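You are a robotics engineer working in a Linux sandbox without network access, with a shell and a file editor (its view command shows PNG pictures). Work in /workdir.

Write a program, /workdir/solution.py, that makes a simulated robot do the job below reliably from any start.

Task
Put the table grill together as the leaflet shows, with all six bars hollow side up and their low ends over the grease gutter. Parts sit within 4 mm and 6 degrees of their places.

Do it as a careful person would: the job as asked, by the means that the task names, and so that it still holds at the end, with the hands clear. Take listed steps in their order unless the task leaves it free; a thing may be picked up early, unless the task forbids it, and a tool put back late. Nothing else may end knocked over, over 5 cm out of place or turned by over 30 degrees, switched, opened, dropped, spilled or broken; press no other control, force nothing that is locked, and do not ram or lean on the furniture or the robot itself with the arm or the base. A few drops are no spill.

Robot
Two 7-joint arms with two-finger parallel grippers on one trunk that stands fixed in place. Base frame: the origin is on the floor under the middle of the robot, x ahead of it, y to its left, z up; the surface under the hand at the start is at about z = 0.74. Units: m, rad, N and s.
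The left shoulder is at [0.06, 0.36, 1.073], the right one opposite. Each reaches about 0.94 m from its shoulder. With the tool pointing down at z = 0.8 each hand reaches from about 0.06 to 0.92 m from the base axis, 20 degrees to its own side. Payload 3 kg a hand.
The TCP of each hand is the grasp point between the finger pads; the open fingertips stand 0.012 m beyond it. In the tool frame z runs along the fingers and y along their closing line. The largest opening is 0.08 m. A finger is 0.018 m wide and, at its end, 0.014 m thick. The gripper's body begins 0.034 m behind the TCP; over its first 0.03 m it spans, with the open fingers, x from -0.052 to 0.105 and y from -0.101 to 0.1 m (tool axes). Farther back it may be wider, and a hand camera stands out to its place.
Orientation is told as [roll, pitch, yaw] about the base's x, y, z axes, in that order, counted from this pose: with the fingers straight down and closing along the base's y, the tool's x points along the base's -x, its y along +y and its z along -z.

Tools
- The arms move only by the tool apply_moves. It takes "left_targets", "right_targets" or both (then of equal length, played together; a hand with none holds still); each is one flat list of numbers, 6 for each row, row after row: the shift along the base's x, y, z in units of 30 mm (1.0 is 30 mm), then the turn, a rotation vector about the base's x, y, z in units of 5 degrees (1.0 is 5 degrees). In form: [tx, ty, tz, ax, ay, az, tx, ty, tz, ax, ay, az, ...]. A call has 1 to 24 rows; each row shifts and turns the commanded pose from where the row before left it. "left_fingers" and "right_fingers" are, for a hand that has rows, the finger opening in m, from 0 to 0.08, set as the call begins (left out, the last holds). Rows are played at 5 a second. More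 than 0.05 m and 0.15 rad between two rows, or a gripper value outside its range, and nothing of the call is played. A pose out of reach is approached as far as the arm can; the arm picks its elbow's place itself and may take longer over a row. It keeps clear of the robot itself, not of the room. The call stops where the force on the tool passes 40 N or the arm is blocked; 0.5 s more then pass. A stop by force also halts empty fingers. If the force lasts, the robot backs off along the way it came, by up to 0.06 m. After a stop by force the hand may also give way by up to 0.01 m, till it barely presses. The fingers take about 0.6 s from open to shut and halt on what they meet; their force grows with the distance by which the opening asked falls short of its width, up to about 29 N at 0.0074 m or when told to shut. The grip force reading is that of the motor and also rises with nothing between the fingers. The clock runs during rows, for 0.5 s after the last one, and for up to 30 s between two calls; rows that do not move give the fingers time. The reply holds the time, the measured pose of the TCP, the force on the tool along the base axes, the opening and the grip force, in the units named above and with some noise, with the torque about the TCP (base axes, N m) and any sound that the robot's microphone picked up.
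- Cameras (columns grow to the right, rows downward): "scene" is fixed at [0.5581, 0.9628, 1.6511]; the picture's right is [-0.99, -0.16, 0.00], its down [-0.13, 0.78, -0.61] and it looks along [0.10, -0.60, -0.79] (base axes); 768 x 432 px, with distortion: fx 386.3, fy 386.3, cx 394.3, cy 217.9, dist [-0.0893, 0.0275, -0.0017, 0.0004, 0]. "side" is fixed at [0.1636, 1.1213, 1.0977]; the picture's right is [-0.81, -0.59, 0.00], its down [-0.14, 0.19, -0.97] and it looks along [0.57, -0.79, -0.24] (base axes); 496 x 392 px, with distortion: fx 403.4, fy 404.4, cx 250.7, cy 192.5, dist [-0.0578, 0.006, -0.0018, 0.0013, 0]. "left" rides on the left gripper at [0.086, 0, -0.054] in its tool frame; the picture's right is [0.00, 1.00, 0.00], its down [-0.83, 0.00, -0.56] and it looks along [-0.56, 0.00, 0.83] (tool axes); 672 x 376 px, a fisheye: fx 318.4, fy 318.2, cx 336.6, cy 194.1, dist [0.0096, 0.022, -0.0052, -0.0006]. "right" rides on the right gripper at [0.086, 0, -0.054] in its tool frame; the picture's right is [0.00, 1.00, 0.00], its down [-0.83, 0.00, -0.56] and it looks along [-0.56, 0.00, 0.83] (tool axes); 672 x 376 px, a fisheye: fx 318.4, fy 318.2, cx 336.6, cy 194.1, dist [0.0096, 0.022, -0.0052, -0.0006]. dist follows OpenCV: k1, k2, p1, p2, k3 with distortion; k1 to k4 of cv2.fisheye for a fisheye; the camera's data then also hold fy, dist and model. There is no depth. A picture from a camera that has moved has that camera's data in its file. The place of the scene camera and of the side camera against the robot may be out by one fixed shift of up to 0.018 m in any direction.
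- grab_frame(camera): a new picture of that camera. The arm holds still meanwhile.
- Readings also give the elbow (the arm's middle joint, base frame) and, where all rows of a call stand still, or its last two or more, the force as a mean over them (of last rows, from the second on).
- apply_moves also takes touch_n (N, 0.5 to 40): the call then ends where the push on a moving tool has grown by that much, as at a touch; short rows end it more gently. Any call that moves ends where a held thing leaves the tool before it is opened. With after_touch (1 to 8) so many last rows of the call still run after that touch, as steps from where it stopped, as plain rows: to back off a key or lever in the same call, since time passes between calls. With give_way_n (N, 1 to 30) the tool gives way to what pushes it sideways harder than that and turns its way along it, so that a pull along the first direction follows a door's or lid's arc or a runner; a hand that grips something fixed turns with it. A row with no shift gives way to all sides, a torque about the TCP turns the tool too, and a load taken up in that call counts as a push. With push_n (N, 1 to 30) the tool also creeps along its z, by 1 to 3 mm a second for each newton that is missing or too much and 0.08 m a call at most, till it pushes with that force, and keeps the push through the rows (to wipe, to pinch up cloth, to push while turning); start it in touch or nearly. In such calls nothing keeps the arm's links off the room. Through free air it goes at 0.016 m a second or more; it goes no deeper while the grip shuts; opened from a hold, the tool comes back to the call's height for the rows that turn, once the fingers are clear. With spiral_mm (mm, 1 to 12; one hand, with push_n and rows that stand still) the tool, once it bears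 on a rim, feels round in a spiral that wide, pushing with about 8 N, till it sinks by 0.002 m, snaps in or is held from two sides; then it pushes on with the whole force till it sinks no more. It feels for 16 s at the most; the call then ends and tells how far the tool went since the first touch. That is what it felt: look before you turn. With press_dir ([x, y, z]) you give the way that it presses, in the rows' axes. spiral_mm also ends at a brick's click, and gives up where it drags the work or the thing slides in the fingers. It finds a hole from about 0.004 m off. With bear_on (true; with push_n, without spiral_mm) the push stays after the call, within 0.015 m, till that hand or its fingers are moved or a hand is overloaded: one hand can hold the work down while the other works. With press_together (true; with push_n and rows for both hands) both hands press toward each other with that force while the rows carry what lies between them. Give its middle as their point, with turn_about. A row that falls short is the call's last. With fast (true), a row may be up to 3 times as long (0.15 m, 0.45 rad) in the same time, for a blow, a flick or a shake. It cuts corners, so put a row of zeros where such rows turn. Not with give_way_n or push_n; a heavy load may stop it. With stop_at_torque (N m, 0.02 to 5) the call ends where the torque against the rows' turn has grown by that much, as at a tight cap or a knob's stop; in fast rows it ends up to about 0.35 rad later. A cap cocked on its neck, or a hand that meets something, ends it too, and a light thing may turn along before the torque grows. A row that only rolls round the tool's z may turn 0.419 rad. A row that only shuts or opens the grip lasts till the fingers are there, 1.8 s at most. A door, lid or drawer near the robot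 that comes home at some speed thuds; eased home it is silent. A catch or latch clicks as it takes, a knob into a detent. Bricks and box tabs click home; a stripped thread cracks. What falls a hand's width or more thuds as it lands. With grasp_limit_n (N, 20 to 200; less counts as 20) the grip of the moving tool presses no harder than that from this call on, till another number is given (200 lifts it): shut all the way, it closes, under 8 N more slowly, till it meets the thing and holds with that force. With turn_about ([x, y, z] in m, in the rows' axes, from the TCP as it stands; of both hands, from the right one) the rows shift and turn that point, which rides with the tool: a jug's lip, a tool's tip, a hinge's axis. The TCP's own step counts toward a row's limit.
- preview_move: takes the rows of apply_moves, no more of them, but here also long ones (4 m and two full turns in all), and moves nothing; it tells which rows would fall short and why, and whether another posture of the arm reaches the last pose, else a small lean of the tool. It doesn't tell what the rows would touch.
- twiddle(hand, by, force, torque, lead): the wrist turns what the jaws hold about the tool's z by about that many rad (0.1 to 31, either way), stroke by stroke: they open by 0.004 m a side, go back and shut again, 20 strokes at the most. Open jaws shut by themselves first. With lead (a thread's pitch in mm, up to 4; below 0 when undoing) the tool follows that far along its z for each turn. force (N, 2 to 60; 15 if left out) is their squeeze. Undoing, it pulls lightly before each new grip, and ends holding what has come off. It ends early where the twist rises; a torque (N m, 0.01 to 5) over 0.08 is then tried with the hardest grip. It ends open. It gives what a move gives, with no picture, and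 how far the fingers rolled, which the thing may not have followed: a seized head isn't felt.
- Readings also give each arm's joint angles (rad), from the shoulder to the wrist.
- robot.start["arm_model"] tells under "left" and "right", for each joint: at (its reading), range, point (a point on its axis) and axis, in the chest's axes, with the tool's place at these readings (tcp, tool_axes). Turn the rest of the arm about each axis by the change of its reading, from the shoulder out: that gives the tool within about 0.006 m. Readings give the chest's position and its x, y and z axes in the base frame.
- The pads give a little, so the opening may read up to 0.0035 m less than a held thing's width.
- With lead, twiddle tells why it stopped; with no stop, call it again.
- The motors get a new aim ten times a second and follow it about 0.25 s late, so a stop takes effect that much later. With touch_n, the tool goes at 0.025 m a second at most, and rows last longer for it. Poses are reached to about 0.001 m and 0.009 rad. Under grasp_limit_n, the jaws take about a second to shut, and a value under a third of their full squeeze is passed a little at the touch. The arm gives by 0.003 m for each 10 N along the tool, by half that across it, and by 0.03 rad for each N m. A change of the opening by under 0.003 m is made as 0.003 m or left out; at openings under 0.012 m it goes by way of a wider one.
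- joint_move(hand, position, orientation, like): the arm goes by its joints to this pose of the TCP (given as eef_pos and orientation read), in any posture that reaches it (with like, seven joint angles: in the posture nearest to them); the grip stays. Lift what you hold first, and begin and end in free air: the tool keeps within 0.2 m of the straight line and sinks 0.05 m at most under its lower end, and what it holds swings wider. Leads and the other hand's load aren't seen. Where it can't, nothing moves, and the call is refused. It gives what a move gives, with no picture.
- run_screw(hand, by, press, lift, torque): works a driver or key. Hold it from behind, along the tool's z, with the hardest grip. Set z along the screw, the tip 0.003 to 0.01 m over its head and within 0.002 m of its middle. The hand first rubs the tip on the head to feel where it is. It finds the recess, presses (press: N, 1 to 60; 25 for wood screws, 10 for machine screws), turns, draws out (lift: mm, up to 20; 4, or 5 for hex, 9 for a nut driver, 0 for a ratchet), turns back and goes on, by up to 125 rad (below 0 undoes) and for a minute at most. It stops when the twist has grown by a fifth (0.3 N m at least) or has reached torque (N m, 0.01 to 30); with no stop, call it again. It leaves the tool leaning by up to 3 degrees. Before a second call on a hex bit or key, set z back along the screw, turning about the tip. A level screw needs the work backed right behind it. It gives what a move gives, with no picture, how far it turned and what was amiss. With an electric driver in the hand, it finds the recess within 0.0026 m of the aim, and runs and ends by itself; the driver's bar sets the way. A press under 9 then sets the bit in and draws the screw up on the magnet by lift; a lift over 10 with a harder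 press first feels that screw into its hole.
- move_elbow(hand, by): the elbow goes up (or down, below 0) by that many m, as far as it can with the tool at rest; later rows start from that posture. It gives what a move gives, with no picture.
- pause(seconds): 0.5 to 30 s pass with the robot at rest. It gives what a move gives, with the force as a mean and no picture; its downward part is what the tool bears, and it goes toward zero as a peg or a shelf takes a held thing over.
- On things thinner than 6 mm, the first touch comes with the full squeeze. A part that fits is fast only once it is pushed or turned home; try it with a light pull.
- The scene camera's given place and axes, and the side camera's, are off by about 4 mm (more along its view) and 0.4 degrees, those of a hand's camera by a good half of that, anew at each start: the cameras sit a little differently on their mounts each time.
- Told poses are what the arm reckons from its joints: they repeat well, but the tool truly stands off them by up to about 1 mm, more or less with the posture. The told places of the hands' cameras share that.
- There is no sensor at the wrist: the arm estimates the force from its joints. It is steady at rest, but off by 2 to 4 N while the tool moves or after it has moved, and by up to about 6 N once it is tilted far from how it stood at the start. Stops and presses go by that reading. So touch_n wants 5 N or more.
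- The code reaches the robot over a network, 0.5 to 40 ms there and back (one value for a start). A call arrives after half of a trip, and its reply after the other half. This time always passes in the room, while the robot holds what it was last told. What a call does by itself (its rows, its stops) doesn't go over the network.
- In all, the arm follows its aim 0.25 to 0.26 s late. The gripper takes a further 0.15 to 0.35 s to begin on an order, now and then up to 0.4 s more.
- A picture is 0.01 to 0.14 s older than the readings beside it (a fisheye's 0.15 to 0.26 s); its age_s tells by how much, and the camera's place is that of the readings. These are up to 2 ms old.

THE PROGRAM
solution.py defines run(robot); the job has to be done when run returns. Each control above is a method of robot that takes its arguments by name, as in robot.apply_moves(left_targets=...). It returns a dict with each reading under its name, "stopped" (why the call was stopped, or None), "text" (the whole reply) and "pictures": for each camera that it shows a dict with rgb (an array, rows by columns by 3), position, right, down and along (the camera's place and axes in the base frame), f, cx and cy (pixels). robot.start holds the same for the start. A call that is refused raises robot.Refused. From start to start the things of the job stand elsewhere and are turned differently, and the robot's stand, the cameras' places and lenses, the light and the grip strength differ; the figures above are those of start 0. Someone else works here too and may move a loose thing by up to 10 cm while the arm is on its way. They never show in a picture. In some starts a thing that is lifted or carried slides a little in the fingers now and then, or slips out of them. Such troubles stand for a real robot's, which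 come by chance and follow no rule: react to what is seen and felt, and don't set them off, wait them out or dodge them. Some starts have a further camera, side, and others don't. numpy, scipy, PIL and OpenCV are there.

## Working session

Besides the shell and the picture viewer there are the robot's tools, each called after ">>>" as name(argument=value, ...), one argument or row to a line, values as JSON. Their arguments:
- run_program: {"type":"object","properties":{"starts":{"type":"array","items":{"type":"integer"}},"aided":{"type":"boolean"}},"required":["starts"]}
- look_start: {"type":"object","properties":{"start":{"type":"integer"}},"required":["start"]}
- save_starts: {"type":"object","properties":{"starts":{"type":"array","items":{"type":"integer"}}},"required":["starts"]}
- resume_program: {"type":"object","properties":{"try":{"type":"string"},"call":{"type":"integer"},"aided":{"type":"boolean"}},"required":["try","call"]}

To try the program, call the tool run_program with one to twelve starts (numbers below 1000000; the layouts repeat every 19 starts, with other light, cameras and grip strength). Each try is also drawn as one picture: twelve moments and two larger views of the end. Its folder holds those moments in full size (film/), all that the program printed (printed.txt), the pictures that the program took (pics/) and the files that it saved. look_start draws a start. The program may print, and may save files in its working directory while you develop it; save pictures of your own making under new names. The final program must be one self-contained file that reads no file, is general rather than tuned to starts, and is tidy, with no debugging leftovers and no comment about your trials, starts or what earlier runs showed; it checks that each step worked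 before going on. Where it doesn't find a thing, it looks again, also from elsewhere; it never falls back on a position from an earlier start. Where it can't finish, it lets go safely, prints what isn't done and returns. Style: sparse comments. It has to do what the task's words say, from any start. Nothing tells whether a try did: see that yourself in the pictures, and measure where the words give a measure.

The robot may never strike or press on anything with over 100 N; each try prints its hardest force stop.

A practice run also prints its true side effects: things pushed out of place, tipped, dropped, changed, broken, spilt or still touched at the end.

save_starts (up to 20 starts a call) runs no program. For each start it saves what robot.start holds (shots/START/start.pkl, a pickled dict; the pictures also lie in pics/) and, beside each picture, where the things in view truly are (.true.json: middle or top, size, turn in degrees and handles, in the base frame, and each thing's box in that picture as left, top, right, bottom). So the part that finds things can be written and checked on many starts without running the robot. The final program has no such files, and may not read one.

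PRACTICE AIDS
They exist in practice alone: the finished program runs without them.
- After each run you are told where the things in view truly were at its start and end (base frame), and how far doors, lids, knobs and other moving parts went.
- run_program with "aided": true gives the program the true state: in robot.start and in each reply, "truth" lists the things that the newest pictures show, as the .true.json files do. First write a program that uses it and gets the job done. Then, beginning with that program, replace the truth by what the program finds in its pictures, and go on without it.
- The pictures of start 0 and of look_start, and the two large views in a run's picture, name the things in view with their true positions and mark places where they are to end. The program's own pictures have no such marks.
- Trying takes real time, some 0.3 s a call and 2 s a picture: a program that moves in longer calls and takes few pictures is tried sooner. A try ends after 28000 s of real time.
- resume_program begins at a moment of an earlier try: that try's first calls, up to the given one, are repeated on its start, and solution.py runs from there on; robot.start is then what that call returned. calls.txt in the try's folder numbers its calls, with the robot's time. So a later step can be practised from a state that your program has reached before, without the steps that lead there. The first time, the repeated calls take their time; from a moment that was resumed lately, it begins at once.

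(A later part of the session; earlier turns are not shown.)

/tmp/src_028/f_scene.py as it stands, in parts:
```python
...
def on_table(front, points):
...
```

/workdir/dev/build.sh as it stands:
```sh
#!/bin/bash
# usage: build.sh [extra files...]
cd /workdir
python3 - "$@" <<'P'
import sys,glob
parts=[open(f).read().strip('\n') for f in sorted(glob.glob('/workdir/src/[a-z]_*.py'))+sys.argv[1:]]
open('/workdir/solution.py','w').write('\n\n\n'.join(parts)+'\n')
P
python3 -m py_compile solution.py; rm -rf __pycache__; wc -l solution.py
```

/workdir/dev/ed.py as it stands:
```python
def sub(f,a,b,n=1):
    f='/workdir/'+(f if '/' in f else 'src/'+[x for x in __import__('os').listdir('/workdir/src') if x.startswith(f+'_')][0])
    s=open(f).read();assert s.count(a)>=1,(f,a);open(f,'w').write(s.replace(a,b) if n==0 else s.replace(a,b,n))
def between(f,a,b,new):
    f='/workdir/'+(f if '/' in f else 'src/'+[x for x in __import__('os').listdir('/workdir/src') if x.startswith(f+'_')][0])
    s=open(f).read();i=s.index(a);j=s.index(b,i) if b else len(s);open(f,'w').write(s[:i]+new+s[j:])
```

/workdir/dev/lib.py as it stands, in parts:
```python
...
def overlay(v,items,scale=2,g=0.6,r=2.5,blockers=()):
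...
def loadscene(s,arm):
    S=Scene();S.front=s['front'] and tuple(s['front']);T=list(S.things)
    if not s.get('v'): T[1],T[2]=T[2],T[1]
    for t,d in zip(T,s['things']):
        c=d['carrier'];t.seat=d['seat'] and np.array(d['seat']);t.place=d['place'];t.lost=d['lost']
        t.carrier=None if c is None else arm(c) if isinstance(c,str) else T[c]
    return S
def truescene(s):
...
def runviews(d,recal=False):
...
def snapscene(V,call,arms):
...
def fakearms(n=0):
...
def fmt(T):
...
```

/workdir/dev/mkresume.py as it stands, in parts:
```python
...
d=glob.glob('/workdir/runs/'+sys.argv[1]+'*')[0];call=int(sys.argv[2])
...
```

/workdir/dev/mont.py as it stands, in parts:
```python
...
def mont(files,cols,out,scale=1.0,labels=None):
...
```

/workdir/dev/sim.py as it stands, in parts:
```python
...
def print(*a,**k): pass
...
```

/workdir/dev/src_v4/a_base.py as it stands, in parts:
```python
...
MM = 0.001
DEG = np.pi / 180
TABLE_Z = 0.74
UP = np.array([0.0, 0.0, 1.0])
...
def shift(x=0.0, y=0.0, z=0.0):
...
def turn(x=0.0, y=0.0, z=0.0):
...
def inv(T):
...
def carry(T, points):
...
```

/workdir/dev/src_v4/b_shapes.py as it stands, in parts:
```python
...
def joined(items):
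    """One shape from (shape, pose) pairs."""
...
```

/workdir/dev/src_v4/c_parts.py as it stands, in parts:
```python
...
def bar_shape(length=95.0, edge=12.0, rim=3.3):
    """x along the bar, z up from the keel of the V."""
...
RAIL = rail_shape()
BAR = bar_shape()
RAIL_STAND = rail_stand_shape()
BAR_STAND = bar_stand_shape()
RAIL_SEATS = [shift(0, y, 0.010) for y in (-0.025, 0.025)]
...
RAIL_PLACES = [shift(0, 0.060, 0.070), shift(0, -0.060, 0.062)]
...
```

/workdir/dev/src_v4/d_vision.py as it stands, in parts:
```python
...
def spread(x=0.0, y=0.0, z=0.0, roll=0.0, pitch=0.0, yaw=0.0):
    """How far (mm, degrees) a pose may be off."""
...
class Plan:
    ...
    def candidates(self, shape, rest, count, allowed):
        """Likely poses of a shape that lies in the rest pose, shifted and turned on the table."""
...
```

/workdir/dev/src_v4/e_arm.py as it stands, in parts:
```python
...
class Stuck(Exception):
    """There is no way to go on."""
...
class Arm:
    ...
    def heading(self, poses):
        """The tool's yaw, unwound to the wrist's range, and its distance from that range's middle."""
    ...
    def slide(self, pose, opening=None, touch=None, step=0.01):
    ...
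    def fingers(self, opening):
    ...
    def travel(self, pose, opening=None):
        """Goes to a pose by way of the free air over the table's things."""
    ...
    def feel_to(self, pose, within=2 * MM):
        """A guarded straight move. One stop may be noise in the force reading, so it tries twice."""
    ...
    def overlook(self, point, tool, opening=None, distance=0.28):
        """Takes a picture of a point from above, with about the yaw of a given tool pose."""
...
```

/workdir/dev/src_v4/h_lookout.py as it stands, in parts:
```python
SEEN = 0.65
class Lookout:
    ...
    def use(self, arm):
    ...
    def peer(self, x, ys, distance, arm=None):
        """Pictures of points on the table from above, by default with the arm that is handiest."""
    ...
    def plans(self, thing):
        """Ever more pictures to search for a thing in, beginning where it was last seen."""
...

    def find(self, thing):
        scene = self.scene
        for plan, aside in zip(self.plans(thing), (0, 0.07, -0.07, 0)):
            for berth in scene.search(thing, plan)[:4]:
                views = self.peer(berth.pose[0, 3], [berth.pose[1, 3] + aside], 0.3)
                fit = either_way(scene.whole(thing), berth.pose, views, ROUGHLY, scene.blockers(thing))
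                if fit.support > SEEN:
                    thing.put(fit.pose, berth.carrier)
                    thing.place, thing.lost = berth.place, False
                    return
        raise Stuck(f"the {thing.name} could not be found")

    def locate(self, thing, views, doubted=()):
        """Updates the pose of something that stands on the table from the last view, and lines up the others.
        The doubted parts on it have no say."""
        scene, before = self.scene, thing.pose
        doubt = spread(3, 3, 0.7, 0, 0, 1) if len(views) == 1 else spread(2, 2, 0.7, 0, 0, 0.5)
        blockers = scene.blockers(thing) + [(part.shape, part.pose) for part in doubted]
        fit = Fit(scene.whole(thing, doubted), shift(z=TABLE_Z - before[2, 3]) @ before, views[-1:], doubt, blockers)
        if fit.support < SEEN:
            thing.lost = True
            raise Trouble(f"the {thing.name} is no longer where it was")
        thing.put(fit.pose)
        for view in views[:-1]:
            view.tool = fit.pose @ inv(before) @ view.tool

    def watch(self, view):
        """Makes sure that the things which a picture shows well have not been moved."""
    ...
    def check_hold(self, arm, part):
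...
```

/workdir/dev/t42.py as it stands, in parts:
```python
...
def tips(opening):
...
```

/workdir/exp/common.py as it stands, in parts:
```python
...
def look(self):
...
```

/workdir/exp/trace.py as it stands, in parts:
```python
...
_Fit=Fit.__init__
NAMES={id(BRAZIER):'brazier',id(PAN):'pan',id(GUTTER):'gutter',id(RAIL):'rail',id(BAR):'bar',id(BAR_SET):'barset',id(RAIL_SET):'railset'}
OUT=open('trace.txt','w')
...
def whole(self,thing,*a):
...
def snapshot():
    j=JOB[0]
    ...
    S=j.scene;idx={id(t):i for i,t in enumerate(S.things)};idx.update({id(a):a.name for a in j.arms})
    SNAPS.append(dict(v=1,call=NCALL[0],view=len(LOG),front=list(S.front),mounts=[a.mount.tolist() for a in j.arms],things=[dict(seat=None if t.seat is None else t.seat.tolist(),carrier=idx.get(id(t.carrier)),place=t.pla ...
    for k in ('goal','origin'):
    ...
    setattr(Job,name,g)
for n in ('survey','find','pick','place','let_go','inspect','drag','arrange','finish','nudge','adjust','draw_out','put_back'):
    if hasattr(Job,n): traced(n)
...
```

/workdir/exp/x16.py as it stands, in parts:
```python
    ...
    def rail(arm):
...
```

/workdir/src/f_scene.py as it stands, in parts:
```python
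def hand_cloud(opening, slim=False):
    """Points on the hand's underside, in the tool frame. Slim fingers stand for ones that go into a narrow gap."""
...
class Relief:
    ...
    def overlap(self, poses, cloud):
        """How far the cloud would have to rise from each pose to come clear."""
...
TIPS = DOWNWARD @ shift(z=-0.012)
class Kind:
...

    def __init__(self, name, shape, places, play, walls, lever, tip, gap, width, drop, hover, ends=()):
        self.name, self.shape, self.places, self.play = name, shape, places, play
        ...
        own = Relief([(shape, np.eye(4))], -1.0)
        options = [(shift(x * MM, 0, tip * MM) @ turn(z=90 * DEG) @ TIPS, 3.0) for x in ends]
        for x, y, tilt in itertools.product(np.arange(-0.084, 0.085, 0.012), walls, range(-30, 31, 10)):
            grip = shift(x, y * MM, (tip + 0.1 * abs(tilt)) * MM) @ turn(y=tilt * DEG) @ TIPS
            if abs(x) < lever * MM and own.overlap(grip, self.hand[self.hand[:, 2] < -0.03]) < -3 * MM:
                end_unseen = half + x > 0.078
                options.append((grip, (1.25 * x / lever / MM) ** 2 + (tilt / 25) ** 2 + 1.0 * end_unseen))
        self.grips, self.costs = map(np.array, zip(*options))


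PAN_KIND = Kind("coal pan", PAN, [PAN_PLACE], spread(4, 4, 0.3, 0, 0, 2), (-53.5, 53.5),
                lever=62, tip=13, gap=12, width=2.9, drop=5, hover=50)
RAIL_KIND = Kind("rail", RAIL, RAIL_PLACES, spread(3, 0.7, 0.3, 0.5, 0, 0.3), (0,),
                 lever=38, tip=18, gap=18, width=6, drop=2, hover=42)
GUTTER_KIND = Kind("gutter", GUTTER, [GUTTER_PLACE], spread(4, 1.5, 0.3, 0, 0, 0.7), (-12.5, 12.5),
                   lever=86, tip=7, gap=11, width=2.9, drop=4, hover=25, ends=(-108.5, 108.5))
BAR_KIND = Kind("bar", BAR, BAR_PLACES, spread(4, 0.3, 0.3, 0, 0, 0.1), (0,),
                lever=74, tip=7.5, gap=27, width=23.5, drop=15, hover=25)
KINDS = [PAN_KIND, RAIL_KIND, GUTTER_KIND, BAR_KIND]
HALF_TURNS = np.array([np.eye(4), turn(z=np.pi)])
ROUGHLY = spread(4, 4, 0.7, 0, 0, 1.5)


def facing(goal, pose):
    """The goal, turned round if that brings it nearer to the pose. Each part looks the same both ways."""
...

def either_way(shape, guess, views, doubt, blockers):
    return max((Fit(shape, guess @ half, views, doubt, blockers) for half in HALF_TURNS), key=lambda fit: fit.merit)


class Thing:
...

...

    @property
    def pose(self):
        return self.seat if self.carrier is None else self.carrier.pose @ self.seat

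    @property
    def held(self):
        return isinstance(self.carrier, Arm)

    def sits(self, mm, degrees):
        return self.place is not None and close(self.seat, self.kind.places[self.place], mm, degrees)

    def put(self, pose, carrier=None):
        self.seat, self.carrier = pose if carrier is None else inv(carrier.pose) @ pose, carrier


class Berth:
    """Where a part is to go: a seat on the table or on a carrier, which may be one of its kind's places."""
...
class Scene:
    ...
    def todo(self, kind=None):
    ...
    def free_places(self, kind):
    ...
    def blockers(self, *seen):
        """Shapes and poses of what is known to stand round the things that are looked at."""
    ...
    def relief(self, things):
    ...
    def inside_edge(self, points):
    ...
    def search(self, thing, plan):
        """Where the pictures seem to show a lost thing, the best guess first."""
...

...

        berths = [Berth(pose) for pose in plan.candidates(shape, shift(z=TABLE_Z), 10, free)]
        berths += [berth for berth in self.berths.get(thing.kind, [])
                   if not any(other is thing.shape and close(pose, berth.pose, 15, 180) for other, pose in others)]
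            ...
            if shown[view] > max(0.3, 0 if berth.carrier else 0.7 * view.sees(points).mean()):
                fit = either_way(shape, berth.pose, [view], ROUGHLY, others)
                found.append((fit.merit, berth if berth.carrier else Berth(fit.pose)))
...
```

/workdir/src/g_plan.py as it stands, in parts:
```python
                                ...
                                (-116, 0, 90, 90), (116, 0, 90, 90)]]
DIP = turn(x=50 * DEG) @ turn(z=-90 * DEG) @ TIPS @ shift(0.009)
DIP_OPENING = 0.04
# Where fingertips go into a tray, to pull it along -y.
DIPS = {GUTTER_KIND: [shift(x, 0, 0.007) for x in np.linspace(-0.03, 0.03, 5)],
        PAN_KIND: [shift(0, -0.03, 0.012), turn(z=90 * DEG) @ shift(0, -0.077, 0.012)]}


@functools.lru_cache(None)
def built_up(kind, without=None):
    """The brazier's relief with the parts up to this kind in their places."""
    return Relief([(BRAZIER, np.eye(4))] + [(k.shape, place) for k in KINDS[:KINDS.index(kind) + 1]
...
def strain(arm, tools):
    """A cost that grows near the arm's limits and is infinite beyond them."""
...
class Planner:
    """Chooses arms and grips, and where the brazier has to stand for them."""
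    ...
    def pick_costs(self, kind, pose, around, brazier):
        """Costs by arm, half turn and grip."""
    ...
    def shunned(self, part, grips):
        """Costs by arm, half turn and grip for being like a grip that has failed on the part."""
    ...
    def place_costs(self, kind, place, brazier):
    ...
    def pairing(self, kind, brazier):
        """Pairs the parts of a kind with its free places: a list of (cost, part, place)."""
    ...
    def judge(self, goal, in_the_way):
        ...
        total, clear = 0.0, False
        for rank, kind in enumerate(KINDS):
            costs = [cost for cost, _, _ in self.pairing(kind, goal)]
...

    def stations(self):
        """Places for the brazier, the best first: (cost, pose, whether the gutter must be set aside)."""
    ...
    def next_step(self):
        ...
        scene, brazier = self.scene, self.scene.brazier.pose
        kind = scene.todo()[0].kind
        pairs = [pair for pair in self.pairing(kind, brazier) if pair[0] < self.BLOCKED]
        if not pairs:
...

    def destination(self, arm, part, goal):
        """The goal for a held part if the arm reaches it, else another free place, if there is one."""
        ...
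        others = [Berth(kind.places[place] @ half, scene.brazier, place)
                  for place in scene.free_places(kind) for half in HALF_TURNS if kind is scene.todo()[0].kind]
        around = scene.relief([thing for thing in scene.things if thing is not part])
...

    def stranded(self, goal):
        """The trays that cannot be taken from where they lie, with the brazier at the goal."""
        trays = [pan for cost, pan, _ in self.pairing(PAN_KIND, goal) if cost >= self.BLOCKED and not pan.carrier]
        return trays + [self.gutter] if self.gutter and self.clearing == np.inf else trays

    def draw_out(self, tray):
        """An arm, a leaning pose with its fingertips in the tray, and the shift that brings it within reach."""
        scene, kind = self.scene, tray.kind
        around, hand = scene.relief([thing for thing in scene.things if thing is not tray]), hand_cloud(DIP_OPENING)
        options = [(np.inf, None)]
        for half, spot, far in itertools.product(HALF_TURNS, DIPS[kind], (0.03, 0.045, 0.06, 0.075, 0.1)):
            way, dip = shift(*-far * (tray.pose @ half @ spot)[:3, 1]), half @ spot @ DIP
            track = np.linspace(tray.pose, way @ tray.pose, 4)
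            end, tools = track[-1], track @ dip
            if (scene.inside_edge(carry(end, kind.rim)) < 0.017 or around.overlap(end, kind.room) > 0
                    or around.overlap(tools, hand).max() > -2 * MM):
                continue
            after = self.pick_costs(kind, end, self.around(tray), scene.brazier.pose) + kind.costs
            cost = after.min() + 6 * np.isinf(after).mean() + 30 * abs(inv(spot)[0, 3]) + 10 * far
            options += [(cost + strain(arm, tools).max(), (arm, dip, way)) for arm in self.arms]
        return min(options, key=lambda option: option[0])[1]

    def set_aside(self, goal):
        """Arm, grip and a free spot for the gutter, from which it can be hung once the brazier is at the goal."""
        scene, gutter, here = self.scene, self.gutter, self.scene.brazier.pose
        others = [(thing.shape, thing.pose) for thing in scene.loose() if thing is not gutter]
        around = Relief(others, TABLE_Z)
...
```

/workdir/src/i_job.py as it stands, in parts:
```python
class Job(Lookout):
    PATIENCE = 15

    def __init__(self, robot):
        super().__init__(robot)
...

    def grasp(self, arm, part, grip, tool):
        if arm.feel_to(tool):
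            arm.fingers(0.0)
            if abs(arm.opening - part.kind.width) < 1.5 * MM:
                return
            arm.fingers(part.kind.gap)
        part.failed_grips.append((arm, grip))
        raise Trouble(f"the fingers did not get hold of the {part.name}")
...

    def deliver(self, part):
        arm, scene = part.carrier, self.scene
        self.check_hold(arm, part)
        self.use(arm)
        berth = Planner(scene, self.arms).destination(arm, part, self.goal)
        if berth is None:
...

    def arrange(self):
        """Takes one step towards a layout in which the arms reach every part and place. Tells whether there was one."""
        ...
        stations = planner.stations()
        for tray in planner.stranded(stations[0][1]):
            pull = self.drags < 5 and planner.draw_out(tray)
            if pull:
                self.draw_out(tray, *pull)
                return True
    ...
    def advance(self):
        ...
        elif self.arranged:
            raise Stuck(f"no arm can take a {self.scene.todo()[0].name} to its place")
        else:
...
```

```bash
cd /workdir; rm -rf dev/src_v5a; cp -r src dev/src_v5a; cd dev; cat > p1.py <<'E'
from ed import *
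sub('c','''BAR = bar_shape()
''','''LYING = shift(0, -0.021, 0.003) @ turn(x=-90 * DEG)
FLAT_RAIL = joined([(RAIL, LYING)])
BAR = bar_shape()
''')
sub('f','places, play, walls, lever, tip, gap, width, drop, hover, ends=()):','places, play, walls, lever, tips, gap, width, drop, hover, ends=()):')
sub('f','''        options = [(shift(x * MM, 0, tip * MM) @ turn(z=90 * DEG) @ TIPS, 3.0) for x in ends]
        for x, y, tilt in itertools.product(np.arange(-0.084, 0.085, 0.012), walls, range(-30, 31, 10)):''',
'''        options = [(shift(x * MM, 0, tips[0] * MM) @ turn(z=90 * DEG) @ TIPS, 3.0) for x in ends]
        for x, y, tip, tilt in itertools.product(np.arange(-0.084, 0.085, 0.012), walls, tips, range(-30, 31, 10)):''')
sub('f','''                end_unseen = half + x > 0.078
                options.append((grip, (1.25 * x / lever / MM) ** 2 + (tilt / 25) ** 2 + 1.0 * end_unseen))
        self.grips, self.costs = map(np.array, zip(*options))
''','''                end_unseen, shallow = half + x > 0.078, tip > tips[0]
                options.append((grip, (1.25 * x / lever / MM) ** 2 + (tilt / 25) ** 2 + end_unseen + 2 * shallow))
        self.grips, self.costs = map(np.array, zip(*options))


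class FlatKind(Kind):
    """A rail that has fallen over. It is held across its width, at a tooth that leaves room for a second hand."""

    def __init__(self):
        super().__init__("rail", FLAT_RAIL, [], None, (0,), lever=38, tips=[0], gap=54, width=42, drop=0, hover=0)
        at_tooth = np.abs(self.grips[:, 0, 3]) > 0.035
        self.grips, self.costs = self.grips[at_tooth], self.costs[at_tooth]
        self.slim_hand = self.hand - (0, 0, 4 * MM)
''')
sub('f','tip=13,','tips=[13],');sub('f','tip=18,','tips=[18, 23],');sub('f','tip=7,','tips=[7],');sub('f','tip=7.5,','tips=[7.5],')
sub('f','KINDS = [PAN_KIND, RAIL_KIND, GUTTER_KIND, BAR_KIND]','FLAT_KIND = FlatKind()\nKINDS = [PAN_KIND, RAIL_KIND, FLAT_KIND, GUTTER_KIND, BAR_KIND]')
sub('f','''ROUGHLY = spread(4, 4, 0.7, 0, 0, 1.5)
''','')
sub('f','''def either_way(''','''def on_table(pose):
    return shift(*pose[:2, 3], TABLE_Z) @ turn(z=np.arctan2(pose[1, 0], pose[0, 0]))


def either_way(''')
sub('f','''    def sits(self, mm, degrees):''','''    @property
    def flat(self):
        return self.kind is FLAT_KIND

    @property
    def doubt(self):
        return spread(4, 4, 8, 8, 2, 1.5) if self.flat else spread(4, 4, 0.7, 0, 0, 1.5)

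    def become(self, kind):
        self.kind, self.shape = kind, kind.shape if kind else self.shape

    def sits(self, mm, degrees):''')
sub('f','''    def held(self):
        return [part for part in self.parts if part.held]
''','''    def next_kind(self):
        return min((part.kind for part in self.todo()), key=KINDS.index)

    def held(self):
        return [part for part in self.parts if part.held]
''')
sub('f','''        berths = [Berth(pose) for pose in plan.candidates(shape, shift(z=TABLE_Z), 10, free)]
''','''        if thing.flat:
            poses = plan.candidates(shape, shift(z=TABLE_Z + 0.012), 3, free)
            berths = [Berth(pose @ shift(0.036 * notches)) for pose in poses for notches in range(-2, 3)]
        else:
            berths = [Berth(pose) for pose in plan.candidates(shape, shift(z=TABLE_Z), 10, free)]
''')
sub('f','[view], ROUGHLY, others)','[view], thing.doubt, others)')
between('h','    def find(self, thing):','    def locate(','''    def confirm(self, thing, berth, aside):
        """Takes a closer look at where a lost thing seems to be. Tells whether it is there."""
        views = self.peer(berth.pose[0, 3], [berth.pose[1, 3] + aside], 0.3)
        fit = either_way(self.scene.whole(thing), berth.pose, views, thing.doubt, self.scene.blockers(thing))
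        if fit.support > (0.8 if thing.flat else SEEN):
            roll = np.arcsin(fit.pose[2, 1])
            thing.put(fit.pose @ turn(x=-roll if abs(roll) < 7 * DEG else 0), berth.carrier)
            thing.place, thing.lost = berth.place, False
        return not thing.lost

    def find(self, thing):
        kinds = [thing.kind] + [FLAT_KIND] * (thing.kind is RAIL_KIND)
        for plan, aside in zip(self.plans(thing), (0, 0.07, -0.07, 0)):
            for kind in kinds:
                thing.become(kind)
                if any(self.confirm(thing, berth, aside) for berth in self.scene.search(thing, plan)[:4]):
                    return
                thing.become(kinds[0])
        raise Stuck(f"the {thing.name} could not be found")

''')
sub('h','''shift(z=TABLE_Z - before[2, 3]) @ before, views[-1:]''','''before if thing.flat else on_table(before), views[-1:]''')
between('g','DIP = turn','\n\n@functools.lru_cache','''DIP_OPENING = 0.04
# How far the hand leans and where its fingertips go, to pull a part along -y.
DIPS = {PAN_KIND: (50 * DEG, [shift(0, -0.03, 0.012), turn(z=90 * DEG) @ shift(0, -0.077, 0.012)]),
        FLAT_KIND: (0, [shift(x, 0.025, 0.0025) for x in (-0.144, -0.138, 0.138, 0.144)]),
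        GUTTER_KIND: (50 * DEG, [shift(x, 0, 0.007) for x in np.linspace(-0.03, 0.03, 5)])}
''')
sub('g','''        for rank, kind in enumerate(KINDS):''','''        for rank, kind in enumerate(kind for kind in KINDS if kind.places):''')
sub('g','''        kind = scene.todo()[0].kind
''','''        kind = scene.next_kind()
        if kind is FLAT_KIND:
            return self.lift_flat(scene.todo(kind)[0])
''')
sub('g','kind is scene.todo()[0].kind]','kind is scene.next_kind()]')
sub('g','''    def destination(self''','''    def lift_flat(self, rail):
        """The step that picks up a fallen rail with the arm on the side of its stand, or None."""
        arm = min(self.arms, key=lambda arm: np.linalg.norm(arm.shoulder - self.scene.stands[1].pose[:3, 3]))
        costs = self.pick_costs(FLAT_KIND, rail.pose, self.around(rail), self.scene.brazier.pose)
        costs = (costs + FLAT_KIND.costs + self.shunned(rail, FLAT_KIND.grips))[self.arms.index(arm)]
        half, grip = np.unravel_index(costs.argmin(), costs.shape)
        return (arm, rail, HALF_TURNS[half] @ FLAT_KIND.grips[grip], None) if costs.min() < np.inf else None

    def rail_grip(self, arm):
        """The grip with which an arm best sets a rail in the brazier, and the berth for it."""
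        brazier, places = self.scene.brazier, self.scene.free_places(RAIL_KIND)
        costs = np.array([self.place_costs(RAIL_KIND, place, brazier.pose)[self.arms.index(arm)] for place in places])
        i, half, grip = np.unravel_index(costs.argmin(), costs.shape)
        return RAIL_KIND.grips[grip], Berth(RAIL_PLACES[places[i]] @ HALF_TURNS[half], brazier, places[i])

    def destination(self''')
between('g','    def stranded(','    def set_aside(','''    def stranded(self, goal):
        """The loose parts that cannot be taken from where they lie, with the brazier at the goal."""
        parts = [pan for cost, pan, _ in self.pairing(PAN_KIND, goal) if cost >= self.BLOCKED and not pan.carrier]
        if self.scene.next_kind() is FLAT_KIND:
            parts += [rail for rail in self.scene.todo(FLAT_KIND) if not self.lift_flat(rail)]
        return parts + [self.gutter] if self.gutter and self.clearing == np.inf else parts

    def draw_out(self, part):
        """An arm, a pose with its fingertips in or behind the part, and the shift that brings it within reach."""
        scene, kind, start = self.scene, part.kind, on_table(part.pose)
        around, hand = scene.relief([thing for thing in scene.things if thing is not part]), hand_cloud(DIP_OPENING)
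        margin = min(0.017, scene.inside_edge(carry(start, kind.rim)) - 0.01)
        (lean, spots), options = DIPS[kind], [(np.inf, None)]
        for half, spot, far in itertools.product(HALF_TURNS, spots, (0.03, 0.045, 0.06, 0.075, 0.1)):
            dip = half @ spot @ turn(x=lean) @ turn(z=-90 * DEG) @ TIPS @ shift(0.009)
            way = shift(*-far * (start @ half @ spot)[:3, 1])
            end, tools = way @ start, np.linspace(start, way @ start, 4) @ dip
            if (scene.inside_edge(carry(end, kind.rim)) < margin or around.overlap(end, kind.room) > 0
                    or around.overlap(tools, hand).max() > -2 * MM):
                continue
            after = self.pick_costs(kind, end, self.around(part), scene.brazier.pose) + kind.costs
            cost = after.min() + 6 * np.isinf(after).mean() + 30 * abs(inv(spot)[0, 3]) + 10 * far
            options += [(cost + strain(arm, tools).max(), (arm, dip, way)) for arm in self.arms]
        return min(options, key=lambda option: option[0])[1]

''')
between('i','    def draw_out(','    def arrange(','''    def draw_out(self, part, arm, dip, way):
        """Pulls a part within reach. In the gutter the fingertips bear on both rims, which keeps it from tipping."""
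        self.use(arm)
        views = [arm.overlook(part.pose[:3, 3], part.pose @ dip, DIP_OPENING)]
        self.watch(views[0])
        arm.travel(shift(z=0.028) @ on_table(part.pose) @ dip)
        self.locate(part, views + [arm.look()])
        self.drags += 1
        part.lost = True
        if arm.feel_to((on_table(part.pose) if part.flat else part.pose) @ dip, 4 * MM):
            arm.slide(way @ arm.aim, step=0.004)
            part.put(way @ part.pose)
        arm.slide(shift(z=0.03) @ arm.aim, step=0.005)

''')
sub('i','''        for tray in planner.stranded(stations[0][1]):
            pull = self.drags < 5 and planner.draw_out(tray)
            if pull:
                self.draw_out(tray, *pull)''','''        for part in planner.stranded(stations[0][1]):
            pull = self.drags < self.DRAGS and planner.draw_out(part)
            if pull:
                self.draw_out(part, *pull)''')
sub('i','self.drags < 5','self.drags < self.DRAGS')
sub('i','''    PATIENCE = 15
''','''    PATIENCE = 15
    DRAGS = 7
''')
sub('i','{self.scene.todo()[0].name}','{self.scene.next_kind().name}')
sub('i','''    def grasp(self, arm, part, grip, tool):
        if arm.feel_to(tool):
            arm.fingers(0.0)
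            if abs(arm.opening - part.kind.width) < 1.5 * MM:
                return
            arm.fingers(part.kind.gap)
''','''    def grasp(self, arm, part, grip, tool, kind=None):
        kind = kind or part.kind
        if arm.feel_to(tool):
            arm.fingers(0.0)
            if abs(arm.opening - kind.width) < 1.5 * MM:
                return
            arm.fingers(kind.gap)
''')
sub('i','''    def deliver(self, part):
        arm, scene = part.carrier, self.scene
        self.check_hold(arm, part)
        self.use(arm)
''','''    def hand_over(self, rail, taker, grip, pose):
        """Holds a fallen rail at a pose in the air, where the other hand takes it by its faces."""
        giver, leaver = rail.carrier, taker
        giver.travel(pose @ inv(rail.seat))
        taker.travel(rail.pose @ grip @ shift(z=-0.08), 0.026)
        self.check_hold(giver, rail)
        try:
            self.grasp(taker, rail, grip, rail.pose @ grip, RAIL_KIND)
            giver.fingers(giver.opening + 0.02)
            rail.carrier, rail.seat, leaver = taker, inv(grip), giver
        finally:
            leaver.slide(leaver.aim @ shift(z=-0.08))

    def turn_up(self, rail):
        """Gets a fallen rail upright: the other hand takes it by its foot, then gives it back by its notched edge."""
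        giver, scene = rail.carrier, self.scene
        taker, = (arm for arm in self.arms if arm is not giver)
        free_end = -np.sign(inv(rail.seat)[0, 3])
        if giver.opening > FLAT_KIND.width / 2:
            pose = self.MEETING @ HALF_TURNS[int(giver.side < 0)] @ turn(x=-45 * DEG)
            grips = LYING @ shift(0.036 * free_end, 0, 0.01) @ HALF_TURNS
            self.hand_over(rail, taker, min(grips, key=lambda grip: taker.heading(pose @ grip)[1]), pose)
        else:
            grip, goal = Planner(scene, self.arms).rail_grip(taker)
            half = HALF_TURNS[int(grip[0, 3] * free_end < 0)]
            self.hand_over(rail, taker, LYING @ half @ grip, self.MEETING @ HALF_TURNS[int(taker.side < 0)])
            rail.become(RAIL_KIND)
            rail.seat, self.grip, self.goal = inv(grip), grip, goal
            self.origin = Berth(facing(scene.stands[1].pose @ RAIL_SEATS[0], rail.pose))

    def deliver(self, part):
        arm, scene = part.carrier, self.scene
        self.check_hold(arm, part)
        self.use(arm)
        if part.flat:
            return self.turn_up(part)
''')
sub('i','''    DRAGS = 7
''','''    DRAGS = 7
    MEETING = shift(0.68, 0, TABLE_Z + 0.26)
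''')
E
python3 p1.py; cd ..; dev/build.sh; awk 'length>120{print FILENAME": "FNR}' src/*.py; grep -n ROUGHLY src/* dev/lib.py exp/common.py exp/trace.py
```

```text
1633 solution.py
```

```bash
cd /workdir/dev; cat > p2.py <<'E'
from ed import *
between('h','    def confirm(self','    def locate(','''    def spot(self, thing, plan, aside):
        """Takes a closer look wherever a plan seems to show a lost thing. Tells whether it was there."""
        scene = self.scene
        for berth in scene.search(thing, plan)[:4]:
            views = self.peer(berth.pose[0, 3], [berth.pose[1, 3] + aside], 0.3)
            fit = either_way(scene.whole(thing), berth.pose, views, thing.doubt, scene.blockers(thing))
            if fit.support > (0.8 if thing.flat else SEEN):
                roll = np.arcsin(fit.pose[2, 1])
                thing.put(fit.pose @ turn(x=-roll if abs(roll) < 7 * DEG else 0), berth.carrier)
                thing.place, thing.lost = berth.place, False
                return True
        return False

    def find(self, thing):
        for plan, aside in zip(self.plans(thing), (0, 0.07, -0.07, 0)):
            if self.spot(thing, plan, aside):
                return
            if thing.kind is RAIL_KIND:
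                thing.become(FLAT_KIND)
                if self.spot(thing, plan, aside):
                    return
                thing.become(RAIL_KIND)
        raise Stuck(f"the {thing.name} could not be found")

''')
sub('f','kind, kind.shape if kind else self.shape','kind, kind.shape')
sub('i','(on_table(part.pose) if part.flat else part.pose) @ dip','on_table(part.pose) @ dip')
sub('exp/trace.py',"'draw_out','put_back')","'draw_out','put_back','hand_over')")
sub('exp/trace.py',"id(BAR):'bar',","id(FLAT_RAIL):'flat',id(BAR):'bar',")
sub('exp/trace.py',"place=t.place,lost=bool(t.lost))","place=t.place,lost=bool(t.lost),flat=t.flat)")
sub('dev/lib.py',"t.place=d['place'];t.lost=d['lost']\n","t.place=d['place'];t.lost=d['lost']\n        if d.get('flat'): t.become(FLAT_KIND)\n")
sub('dev/mkresume.py',"t.place=d['place'];t.lost=d['lost']\n","t.place=d['place'];t.lost=d['lost']\n        if d.get('flat'): t.become(FLAT_KIND)\n")
E
python3 p2.py; cd ..; cat > exp/x17.py <<'E'
_pick=Job.pick
PLAN={}
def pick(self,arm,part,grip,goal):
    _pick(self,arm,part,grip,goal)
    if part.kind is RAIL_KIND:
        if not PLAN:
            rng=np.random.default_rng(int(self.robot.start['left_eef_pos'][0]*1e5));PLAN.update(n=int(rng.integers(2)),h=rng.uniform(0.06,0.12),y=rng.choice([-1,1])*rng.uniform(3,6)*MM)
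        if PLAN['n']==0:
            PLAN['n']=-9;start=self.origin.pose
            arm.slide(shift(*start[:3,1]*PLAN['y']+(PLAN['h']-0.04)*UP)@arm.aim);arm.fingers(0.014);arm.fingers(0.0)
            print('dropped',len(self.scene.todo(RAIL_KIND)),'h%.0f y%.0f'%(PLAN['h']/MM,PLAN['y']/MM))
        PLAN['n']-=1
Job.pick=pick
_adv=Job.advance
def advance(self):
    if self.scene.next_kind() is GUTTER_KIND: raise Stuck('enough')
    _adv(self)
Job.advance=advance
E
dev/build.sh exp/common.py exp/trace.py exp/x17.py; cd dev; OMP_NUM_THREADS=1 python3 sim.py none:0:1 gutter:16:2 "coal pan:14:1"
```

```text
1777 solution.py
none:0:1 ok c0L r1L r0L g0L 4s
gutter:16:2 ok [gutter +8 +2 r66] pullL(-10,-3) dragL(-4,-0) c0L r1L r0L g0L 12s
coal pan:14:1 ok [coal pan +8 +1 r85] pullL(-3,-1) c0L r1L r0L g0R 8s
```

>>> run_program(
  starts=[161,163,152],
  aided=true,
)

```text
start 161: the program ran to its end; ended at 268 s after 123 calls; force stops 0; side effects: none; picture: runs/058_start161/film.png
truly, at the start (base frame, m): table brazier middle [0.813, 0.06, 0.789], turned -85.0 degrees; coal pan middle [0.749, 0.505, 0.754], turned 57.0 degrees; grease gutter middle [0.623, 0.169, 0.75], turned -86.0 degrees; notched rail middle [0.821, 0.329, 0.771], turned 6.0 degrees; notched rail middle [0.827, 0.279, 0.771], turned 6.0 degrees; grill bar middle [0.742, -0.182, 0.769], turned -95.0 degrees; grill bar middle [0.738, -0.222, 0.769], turned -95.0 degrees; grill bar middle [0.734, -0.262, 0.769], turned -95.0 degrees; grill bar middle [0.731, -0.301, 0.769], turned -95.0 degrees; grill bar middle [0.727, -0.341, 0.769], turned -95.0 degrees; grill bar middle [0.724, -0.381, 0.769], turned -95.0 degrees; notched block middle [0.733, -0.281, 0.754], turned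 -95.0 degrees; slotted block middle [0.824, 0.304, 0.752], turned -84.0 degrees
truly, at the end (base frame, m): table brazier middle [0.695, 0.062, 0.789], turned -85.0 degrees; coal pan middle [0.713, 0.064, 0.778], turned 96.0 degrees; grease gutter middle [0.603, 0.309, 0.75], turned -90.0 degrees; notched rail middle [0.772, 0.069, 0.831], turned -85.0 degrees; notched rail middle [0.822, 0.296, 0.767], turned 7.0 degrees; grill bar middle [0.742, -0.182, 0.769], turned -95.0 degrees; grill bar middle [0.738, -0.222, 0.769], turned -95.0 degrees; grill bar middle [0.734, -0.262, 0.769], turned -95.0 degrees; grill bar middle [0.731, -0.301, 0.769], turned -95.0 degrees; grill bar middle [0.727, -0.341, 0.769], turned -95.0 degrees; grill bar middle [0.724, -0.381, 0.769], turned -95.0 degrees
dropped 1 h77 y-6
Trying again: the rail has left the fingers.
Stopping: no arm can take a rail to its place.
Not in place: 1 x rail, 1 x gutter, 6 x bar
real 243 cpu 44

start 163: the program ran to its end; ended at 207 s after 96 calls; force stops 0; side effects: none; picture: runs/058_start163/film.png
truly, at the start (base frame, m): table brazier middle [0.737, 0.09, 0.789], turned -90.0 degrees; coal pan middle [0.755, 0.532, 0.754], turned 10.0 degrees; grease gutter middle [0.578, 0.156, 0.75], turned -101.0 degrees; notched rail middle [0.723, 0.372, 0.771], turned -5.0 degrees; notched rail middle [0.719, 0.322, 0.771], turned -5.0 degrees; grill bar middle [0.826, -0.196, 0.769], turned -123.0 degrees; grill bar middle [0.804, -0.229, 0.769], turned -123.0 degrees; grill bar middle [0.782, -0.263, 0.769], turned -123.0 degrees; grill bar middle [0.76, -0.296, 0.769], turned -123.0 degrees; grill bar middle [0.738, -0.33, 0.769], turned -123.0 degrees; grill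 bar middle [0.716, -0.363, 0.769], turned -123.0 degrees; slotted block middle [0.721, 0.347, 0.752], turned -95.0 degrees; notched block middle [0.771, -0.28, 0.754], turned -123.0 degrees
truly, at the end (base frame, m): table brazier middle [0.737, 0.09, 0.789], turned -90.0 degrees; coal pan middle [0.754, 0.09, 0.778], turned -90.0 degrees; grease gutter middle [0.578, 0.153, 0.75], turned -101.0 degrees; notched rail middle [0.694, 0.09, 0.823], turned -90.0 degrees; notched rail middle [0.714, 0.264, 0.743], turned -9.0 degrees; grill bar middle [0.826, -0.196, 0.769], turned -123.0 degrees; grill bar middle [0.804, -0.229, 0.769], turned -123.0 degrees; grill bar middle [0.782, -0.263, 0.769], turned -123.0 degrees; grill bar middle [0.76, -0.296, 0.769], turned -123.0 degrees; grill bar middle [0.738, -0.33, 0.769], turned -123.0 degrees; grill bar middle [0.716, -0.363, 0.769], turned -123.0 degrees
dropped 2 h109 y4
Trying again: the rail has left the fingers.
Stopping: no arm can take a rail to its place.
Not in place: 1 x rail, 1 x gutter, 6 x bar
real 199 cpu 41

start 152: the program ran to its end; ended at 299 s after 146 calls; force stops 0; side effects: none; picture: runs/058_start152/film.png
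truly, at the start (base frame, m): table brazier middle [0.767, 0.216, 0.789], turned -84.0 degrees; coal pan middle [0.732, 0.678, 0.754], turned 143.0 degrees; grease gutter middle [0.57, 0.243, 0.75], turned -99.0 degrees; notched rail middle [0.802, 0.503, 0.771], turned 9.0 degrees; notched rail middle [0.81, 0.454, 0.771], turned 9.0 degrees; grill bar middle [0.696, -0.001, 0.769], turned -88.0 degrees; grill bar middle [0.697, -0.041, 0.769], turned -88.0 degrees; grill bar middle [0.698, -0.081, 0.769], turned -88.0 degrees; grill bar middle [0.699, -0.121, 0.769], turned -88.0 degrees; grill bar middle [0.701, -0.161, 0.769], turned -88.0 degrees; grill bar middle [0.702, -0.201, 0.769], turned -88.0 degrees; notched block middle [0.699, -0.101, 0.754], turned -88.0 degrees
truly, at the end (base frame, m): table brazier middle [0.767, 0.216, 0.789], turned -84.0 degrees; coal pan middle [0.785, 0.219, 0.778], turned 96.0 degrees; grease gutter middle [0.57, 0.243, 0.75], turned -99.0 degrees; notched rail middle [0.802, 0.504, 0.771], turned 9.0 degrees; notched rail middle [0.82, 0.391, 0.743], turned 5.0 degrees; grill bar middle [0.696, -0.001, 0.769], turned -88.0 degrees; grill bar middle [0.697, -0.041, 0.769], turned -88.0 degrees; grill bar middle [0.698, -0.081, 0.769], turned -88.0 degrees; grill bar middle [0.699, -0.121, 0.769], turned -88.0 degrees; grill bar middle [0.701, -0.161, 0.769], turned -88.0 degrees; grill bar middle [0.702, -0.201, 0.769], turned -88.0 degrees
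Trying again: the coal pan is no longer where it was.
dropped 2 h110 y-3
Trying again: the rail has left the fingers.
Stopping: the rail could not be found.
Not in place: 2 x rail, 1 x gutter, 6 x bar
real 264 cpu 61
```

```bash
cd /workdir; for s in 161 163 152; do echo == $s; grep -A200 "left the fingers" runs/058_start$s/trace.txt | grep -v "^ *play" | cut -c1-135 | awk '/fit (rail|flat)/{ if ($0 ~ /sup 0\.[6-9]/ || $0 ~ /sup 1/) print; next} {print}' | head -42; done
```

```text
== 161
== 163
== 152
```

```bash
cd /workdir; for s in 161 163 152; do echo == $s; grep -A400 "^find rail call" runs/058_start$s/trace.txt | grep -v "^ *play" | cut -c1-135 | awk '/fit (rail|flat)/{ if ($0 ~ /sup 0\.[7-9]/ || $0 ~ /sup 1/) print; next} {print}' | head -32; done
```

```text
== 161
find rail call 114 t 225 cpu 37 q [ 0.1  1.  -0.   1.1  0.   1.1  0.2] [-0.  -0.4 -0.4  2.5 -0.2  1.  -0.3]
     fit flat+ v [36] d [-3.3 -1.   9.9] [-0.6 -0.4  0.7] sup 0.94 n 202 m 1.83
     fit flat+ v [36] d [-3.1 -1.7  9.9] [-0.6 -0.4  0.7] sup 0.94 n 202 m 1.83
     fit flat+ v [36] d [-3.7 -3.1  9.9] [-0.5 -0.4  0.7] sup 0.94 n 202 m 1.83
     fit flat+ v [38] d [0.1 0.7 1.7] [ 1.7  0.1 -0.1] sup 0.91 n 185 m 1.78
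arrange  call 122 t 237 cpu 41 q [ 0.1  0.8 -0.   1.2  0.   1.3  0.1] [-0.  -0.4 -0.4  2.5 -0.2  1.  -0.3]
arrange  call 122 t 239 cpu 42 q [ 0.1  0.8 -0.   1.2  0.   1.3  0.1] [-0.  -0.4 -0.4  2.5 -0.2  1.  -0.3]
finish  call 122 t 240 cpu 44 q [ 0.1  0.8 -0.   1.2  0.   1.3  0.1] [-0.  -0.4 -0.4  2.5 -0.2  1.  -0.3]
== 163
find rail call 62 t 135 cpu 29 q [ 0.2  0.6 -0.1  1.8  0.1  0.8 -0.1] [-0.  -0.4 -0.5  2.5 -0.2  1.  -0.3]
     fit flat+ v [22] d [  1.7  -3.9 -14. ] [ 2.2 -1.   1. ] sup 0.85 n 205 m 1.70
     fit flat+ v [22] d [  2.2  -4.2 -14. ] [ 2.2 -1.1  1. ] sup 0.86 n 205 m 1.70
     fit flat+ v [22] d [  1.2  -3.6 -14. ] [ 2.1 -1.1  1. ] sup 0.86 n 205 m 1.70
     fit flat+ v [26] d [0.2 1.2 2.9] [-3.7  1.2 -0.8] sup 0.96 n 155 m 1.88
arrange  call 74 t 152 cpu 34 q [ 0.2  0.6 -0.1  1.4  0.1  1.4  0.1] [-0.  -0.4 -0.5  2.5 -0.2  1.  -0.3]
pick left rail [-0.  0. 30.] [  0. 180.   0.] berth(brazier 1 [  0. -60.  62.] [0. 0. 0.]) call 74 t 154 cpu 37 q [ 0.2  0.6 -0.1  1.4 
     fit rail stand+ v [27] d [ 0.3 -0.5 -0.5] [-0.  -0.   0.1] sup 0.90 n 314 m 1.75
     fit rail stand+ v [28] d [-0.4  0.4 -0.1] [-0. -0. -0.] sup 0.96 n 174 m 1.92
     fit rail v [27, 28] d [0.3 0.  0.1] [-0.1 -0.1  0. ] sup 0.97 n 302 m 1.91
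place left rail berth(brazier 1 [  0. -60.  62.] [0. 0. 0.]) call 83 t 169 cpu 37 q [ 0.1  0.7 -0.1  1.8  0.1  0.7 -0.2] [-0.  -0.4 -0.
   truth held 29 rail [-0.4  0.1  9.4] off [ 0.4  0.1 -0.4] tilt 0 h 44
     fit rail v [29] d [-0.1 -0.1  0.2] [-0.1 -0.  -0. ] sup 1.00 n 62 m 1.89
     fit rail v [29] d [-0.2 -0.2  0.4] [-0.3 -0.1 -0. ] sup 1.00 n 61 m 1.89
     fit brazier+ v [29] d [-0.7  0.3  0.2] [ 0.   0.  -0.1] sup 0.91 n 301 m 1.82
   truth held 30 rail [-0.5 -0.   9. ] off [ 0.6  0.  -0.2] tilt 0 h 43
     fit rail v [30] d [-0.  -0.1  0. ] [-0.1 -0.  -0. ] sup 1.00 n 62 m 1.85
     fit rail v [30] d [ 0.1 -0.2  0.1] [-0.4 -0.1 -0. ] sup 1.00 n 62 m 1.85
     fit brazier+ v [30] d [ 0.4  0.1 -0.5] [-0.  0. -0.] sup 0.89 n 262 m 1.80
   truth held 31 rail [-0.3  0.1  9.5] off [ 0.4  0.2 -0.7] tilt 0 h 42
     fit rail v [31] d [-0.  -0.1  0. ] [-0.  -0.1 -0. ] sup 1.00 n 62 m 1.83
     fit rail v [31] d [ 0.1 -0.1  0.1] [-0.2 -0.3 -0. ] sup 1.00 n 62 m 1.83
     fit brazier+ v [31] d [ 0.1 -0.   0.5] [-0.  0. -0.] sup 0.83 n 168 m 1.77
let_go left rail berth(brazier 1 [  0. -60.  62.] [0. 0. 0.]) call 91 t 188 cpu 38 q [ 0.2  0.7  0.2  1.6 -0.2  0.8 -1.1] [-0.  -0.4 -0
inspect left ['rail'] call 93 t 191 cpu 38 q [ 0.2  0.7  0.2  1.6 -0.2  0.8 -1.1] [-0.  -0.4 -0.5  2.5 -0.2  1.  -0.3]
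     fit brazier+ v [32] d [ 0.4 -0.6 -0.8] [-0.  -0.   0.2] sup 0.85 n 505 m 1.75
     fit rail v [32] d [0.1 0.  0.1] [-0. -0.  0.] sup 0.96 n 187 m 1.85
  => error rail 1 [0.1 0.  0.1] [-0. -0.  0.]
arrange  call 95 t 193 cpu 38 q [ 0.4  0.6  0.2  1.4 -0.3  1.3 -1. ] [-0.  -0.4 -0.5  2.5 -0.2  1.  -0.3]
finish  call 95 t 196 cpu 41 q [ 0.4  0.6  0.2  1.4 -0.3  1.3 -1. ] [-0.  -0.4 -0.5  2.5 -0.2  1.  -0.3]
== 152
find rail call 73 t 154 cpu 34 q [-0.   0.9 -0.2  1.2  0.1  1.1 -0. ] [ 0.  -0.5 -0.5  2.5 -0.3  1.1 -0.3]
     fit flat+ v [26] d [  4.2  -3.6 -13.1] [-0.  -0.  -0.9] sup 0.74 n 178 m 1.58
     fit flat+ v [26] d [  4.3  -4.4 -13.2] [ 0.1 -0.  -0.9] sup 0.74 n 178 m 1.58
     fit flat+ v [28] d [-0.3  0.9  0.5] [ 2.1 -0.4  0. ] sup 0.77 n 177 m 1.63
     fit flat+ v [29] d [-0.2  0.3  1.1] [ 0.4  0.  -0.2] sup 0.75 n 172 m 1.59
!! Stuck the rail could not be found
finish  call 145 t 262 cpu 61 q [-0.5  1.1 -0.4  0.8  0.4  1.3 -0.8] [ 0.4 -0.6 -0.8  2.5 -0.5  1.1 -0.1]
```

```bash
cd /workdir/dev; cat > t62.py <<'E'
from lib import *
arms=fakearms(0);ims=[]
for r,vi in (('058_start161',38),('058_start163',26),('058_start152',28)):
    V=runviews(r);S=snapscene(V,999,arms);P=Planner(S,arms)
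    f=[f for f in V.fits if f['shape']=='flat' and f['views']==[vi]];pose=np.array(max(f,key=lambda f:f['support'])['pose'])
    ims.append(overlay(V[vi],[(FLAT_RAIL,pose)],scale=1.5)[:,250:760])
    for rail in S.todo(FLAT_KIND):
        print(r,fmt(rail.pose),'in stand',fmt(inv(S.stands[1].pose)@rail.pose));K=FLAT_KIND
        tools=rail.pose@HALF_TURNS[:,None]@K.grips
        print(K.grips[:,0,3],np.arcsin(-K.grips[:,0,2])/DEG)
        print('strain',strain(arms[0],tools));print('around',P.around(rail).overlap(tools,K.slim_hand)/MM);print('built',built_up(K,0).overlap(inv(S.brazier.pose)@tools,K.slim_hand)/MM)
mont(ims,3,'m1.png')
E
OMP_NUM_THREADS=1 python3 t62.py
```

```text
058_start161 [821.8 295.5 763.5] [ 0.  -0.3  6.7] in stand [-3.2 -7.1 23.7] [ 0.  -0.3  0.4]
[-0.042 -0.04  -0.038 -0.036  0.036  0.038  0.04   0.042] [-30. -20. -10.  -0.  -0.  10.  20.  30.]
strain [[0.029 0.029 0.029 0.029   inf   inf   inf   inf]
 [  inf   inf   inf   inf 0.134 0.134 0.134 0.134]]
around [[-15.98  -16.539 -17.068 -17.521 -17.876 -17.508 -16.982 -16.424]
 [-16.424 -16.982 -17.508 -17.876 -17.521 -17.068 -16.539 -15.98 ]]
built [[ 40.487  38.017  35.24   29.755 -28.72  -28.351 -27.826 -27.267]
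 [-23.602 -27.826 -28.351 -28.72   29.755  35.24   38.017  40.487]]
058_start163 [714.5 263.9 740.9] [ 0.   0.1 -8.9] in stand [  1.4 -83.5   1. ] [ 0.   0.1 -3.6]
[-0.042 -0.04  -0.038 -0.036  0.036  0.038  0.04   0.042] [-30. -20. -10.  -0.  -0.  10.  20.  30.]
strain [[0.018 0.018 0.018 0.018 0.018 0.018 0.208   inf]
 [  inf 0.353 0.163 0.163 0.163 0.163 0.163 0.163]]
around [[6.46  5.901 5.375 4.962 5.127 5.578 6.106 6.665]
 [6.665 6.106 5.578 5.127 4.962 5.375 5.901 6.46 ]]
built [[18.856 41.752 44.583 52.269 62.396 69.222 70.842 73.177]
 [73.177 70.842 69.222 62.396 52.269 44.583 41.752 18.856]]
```

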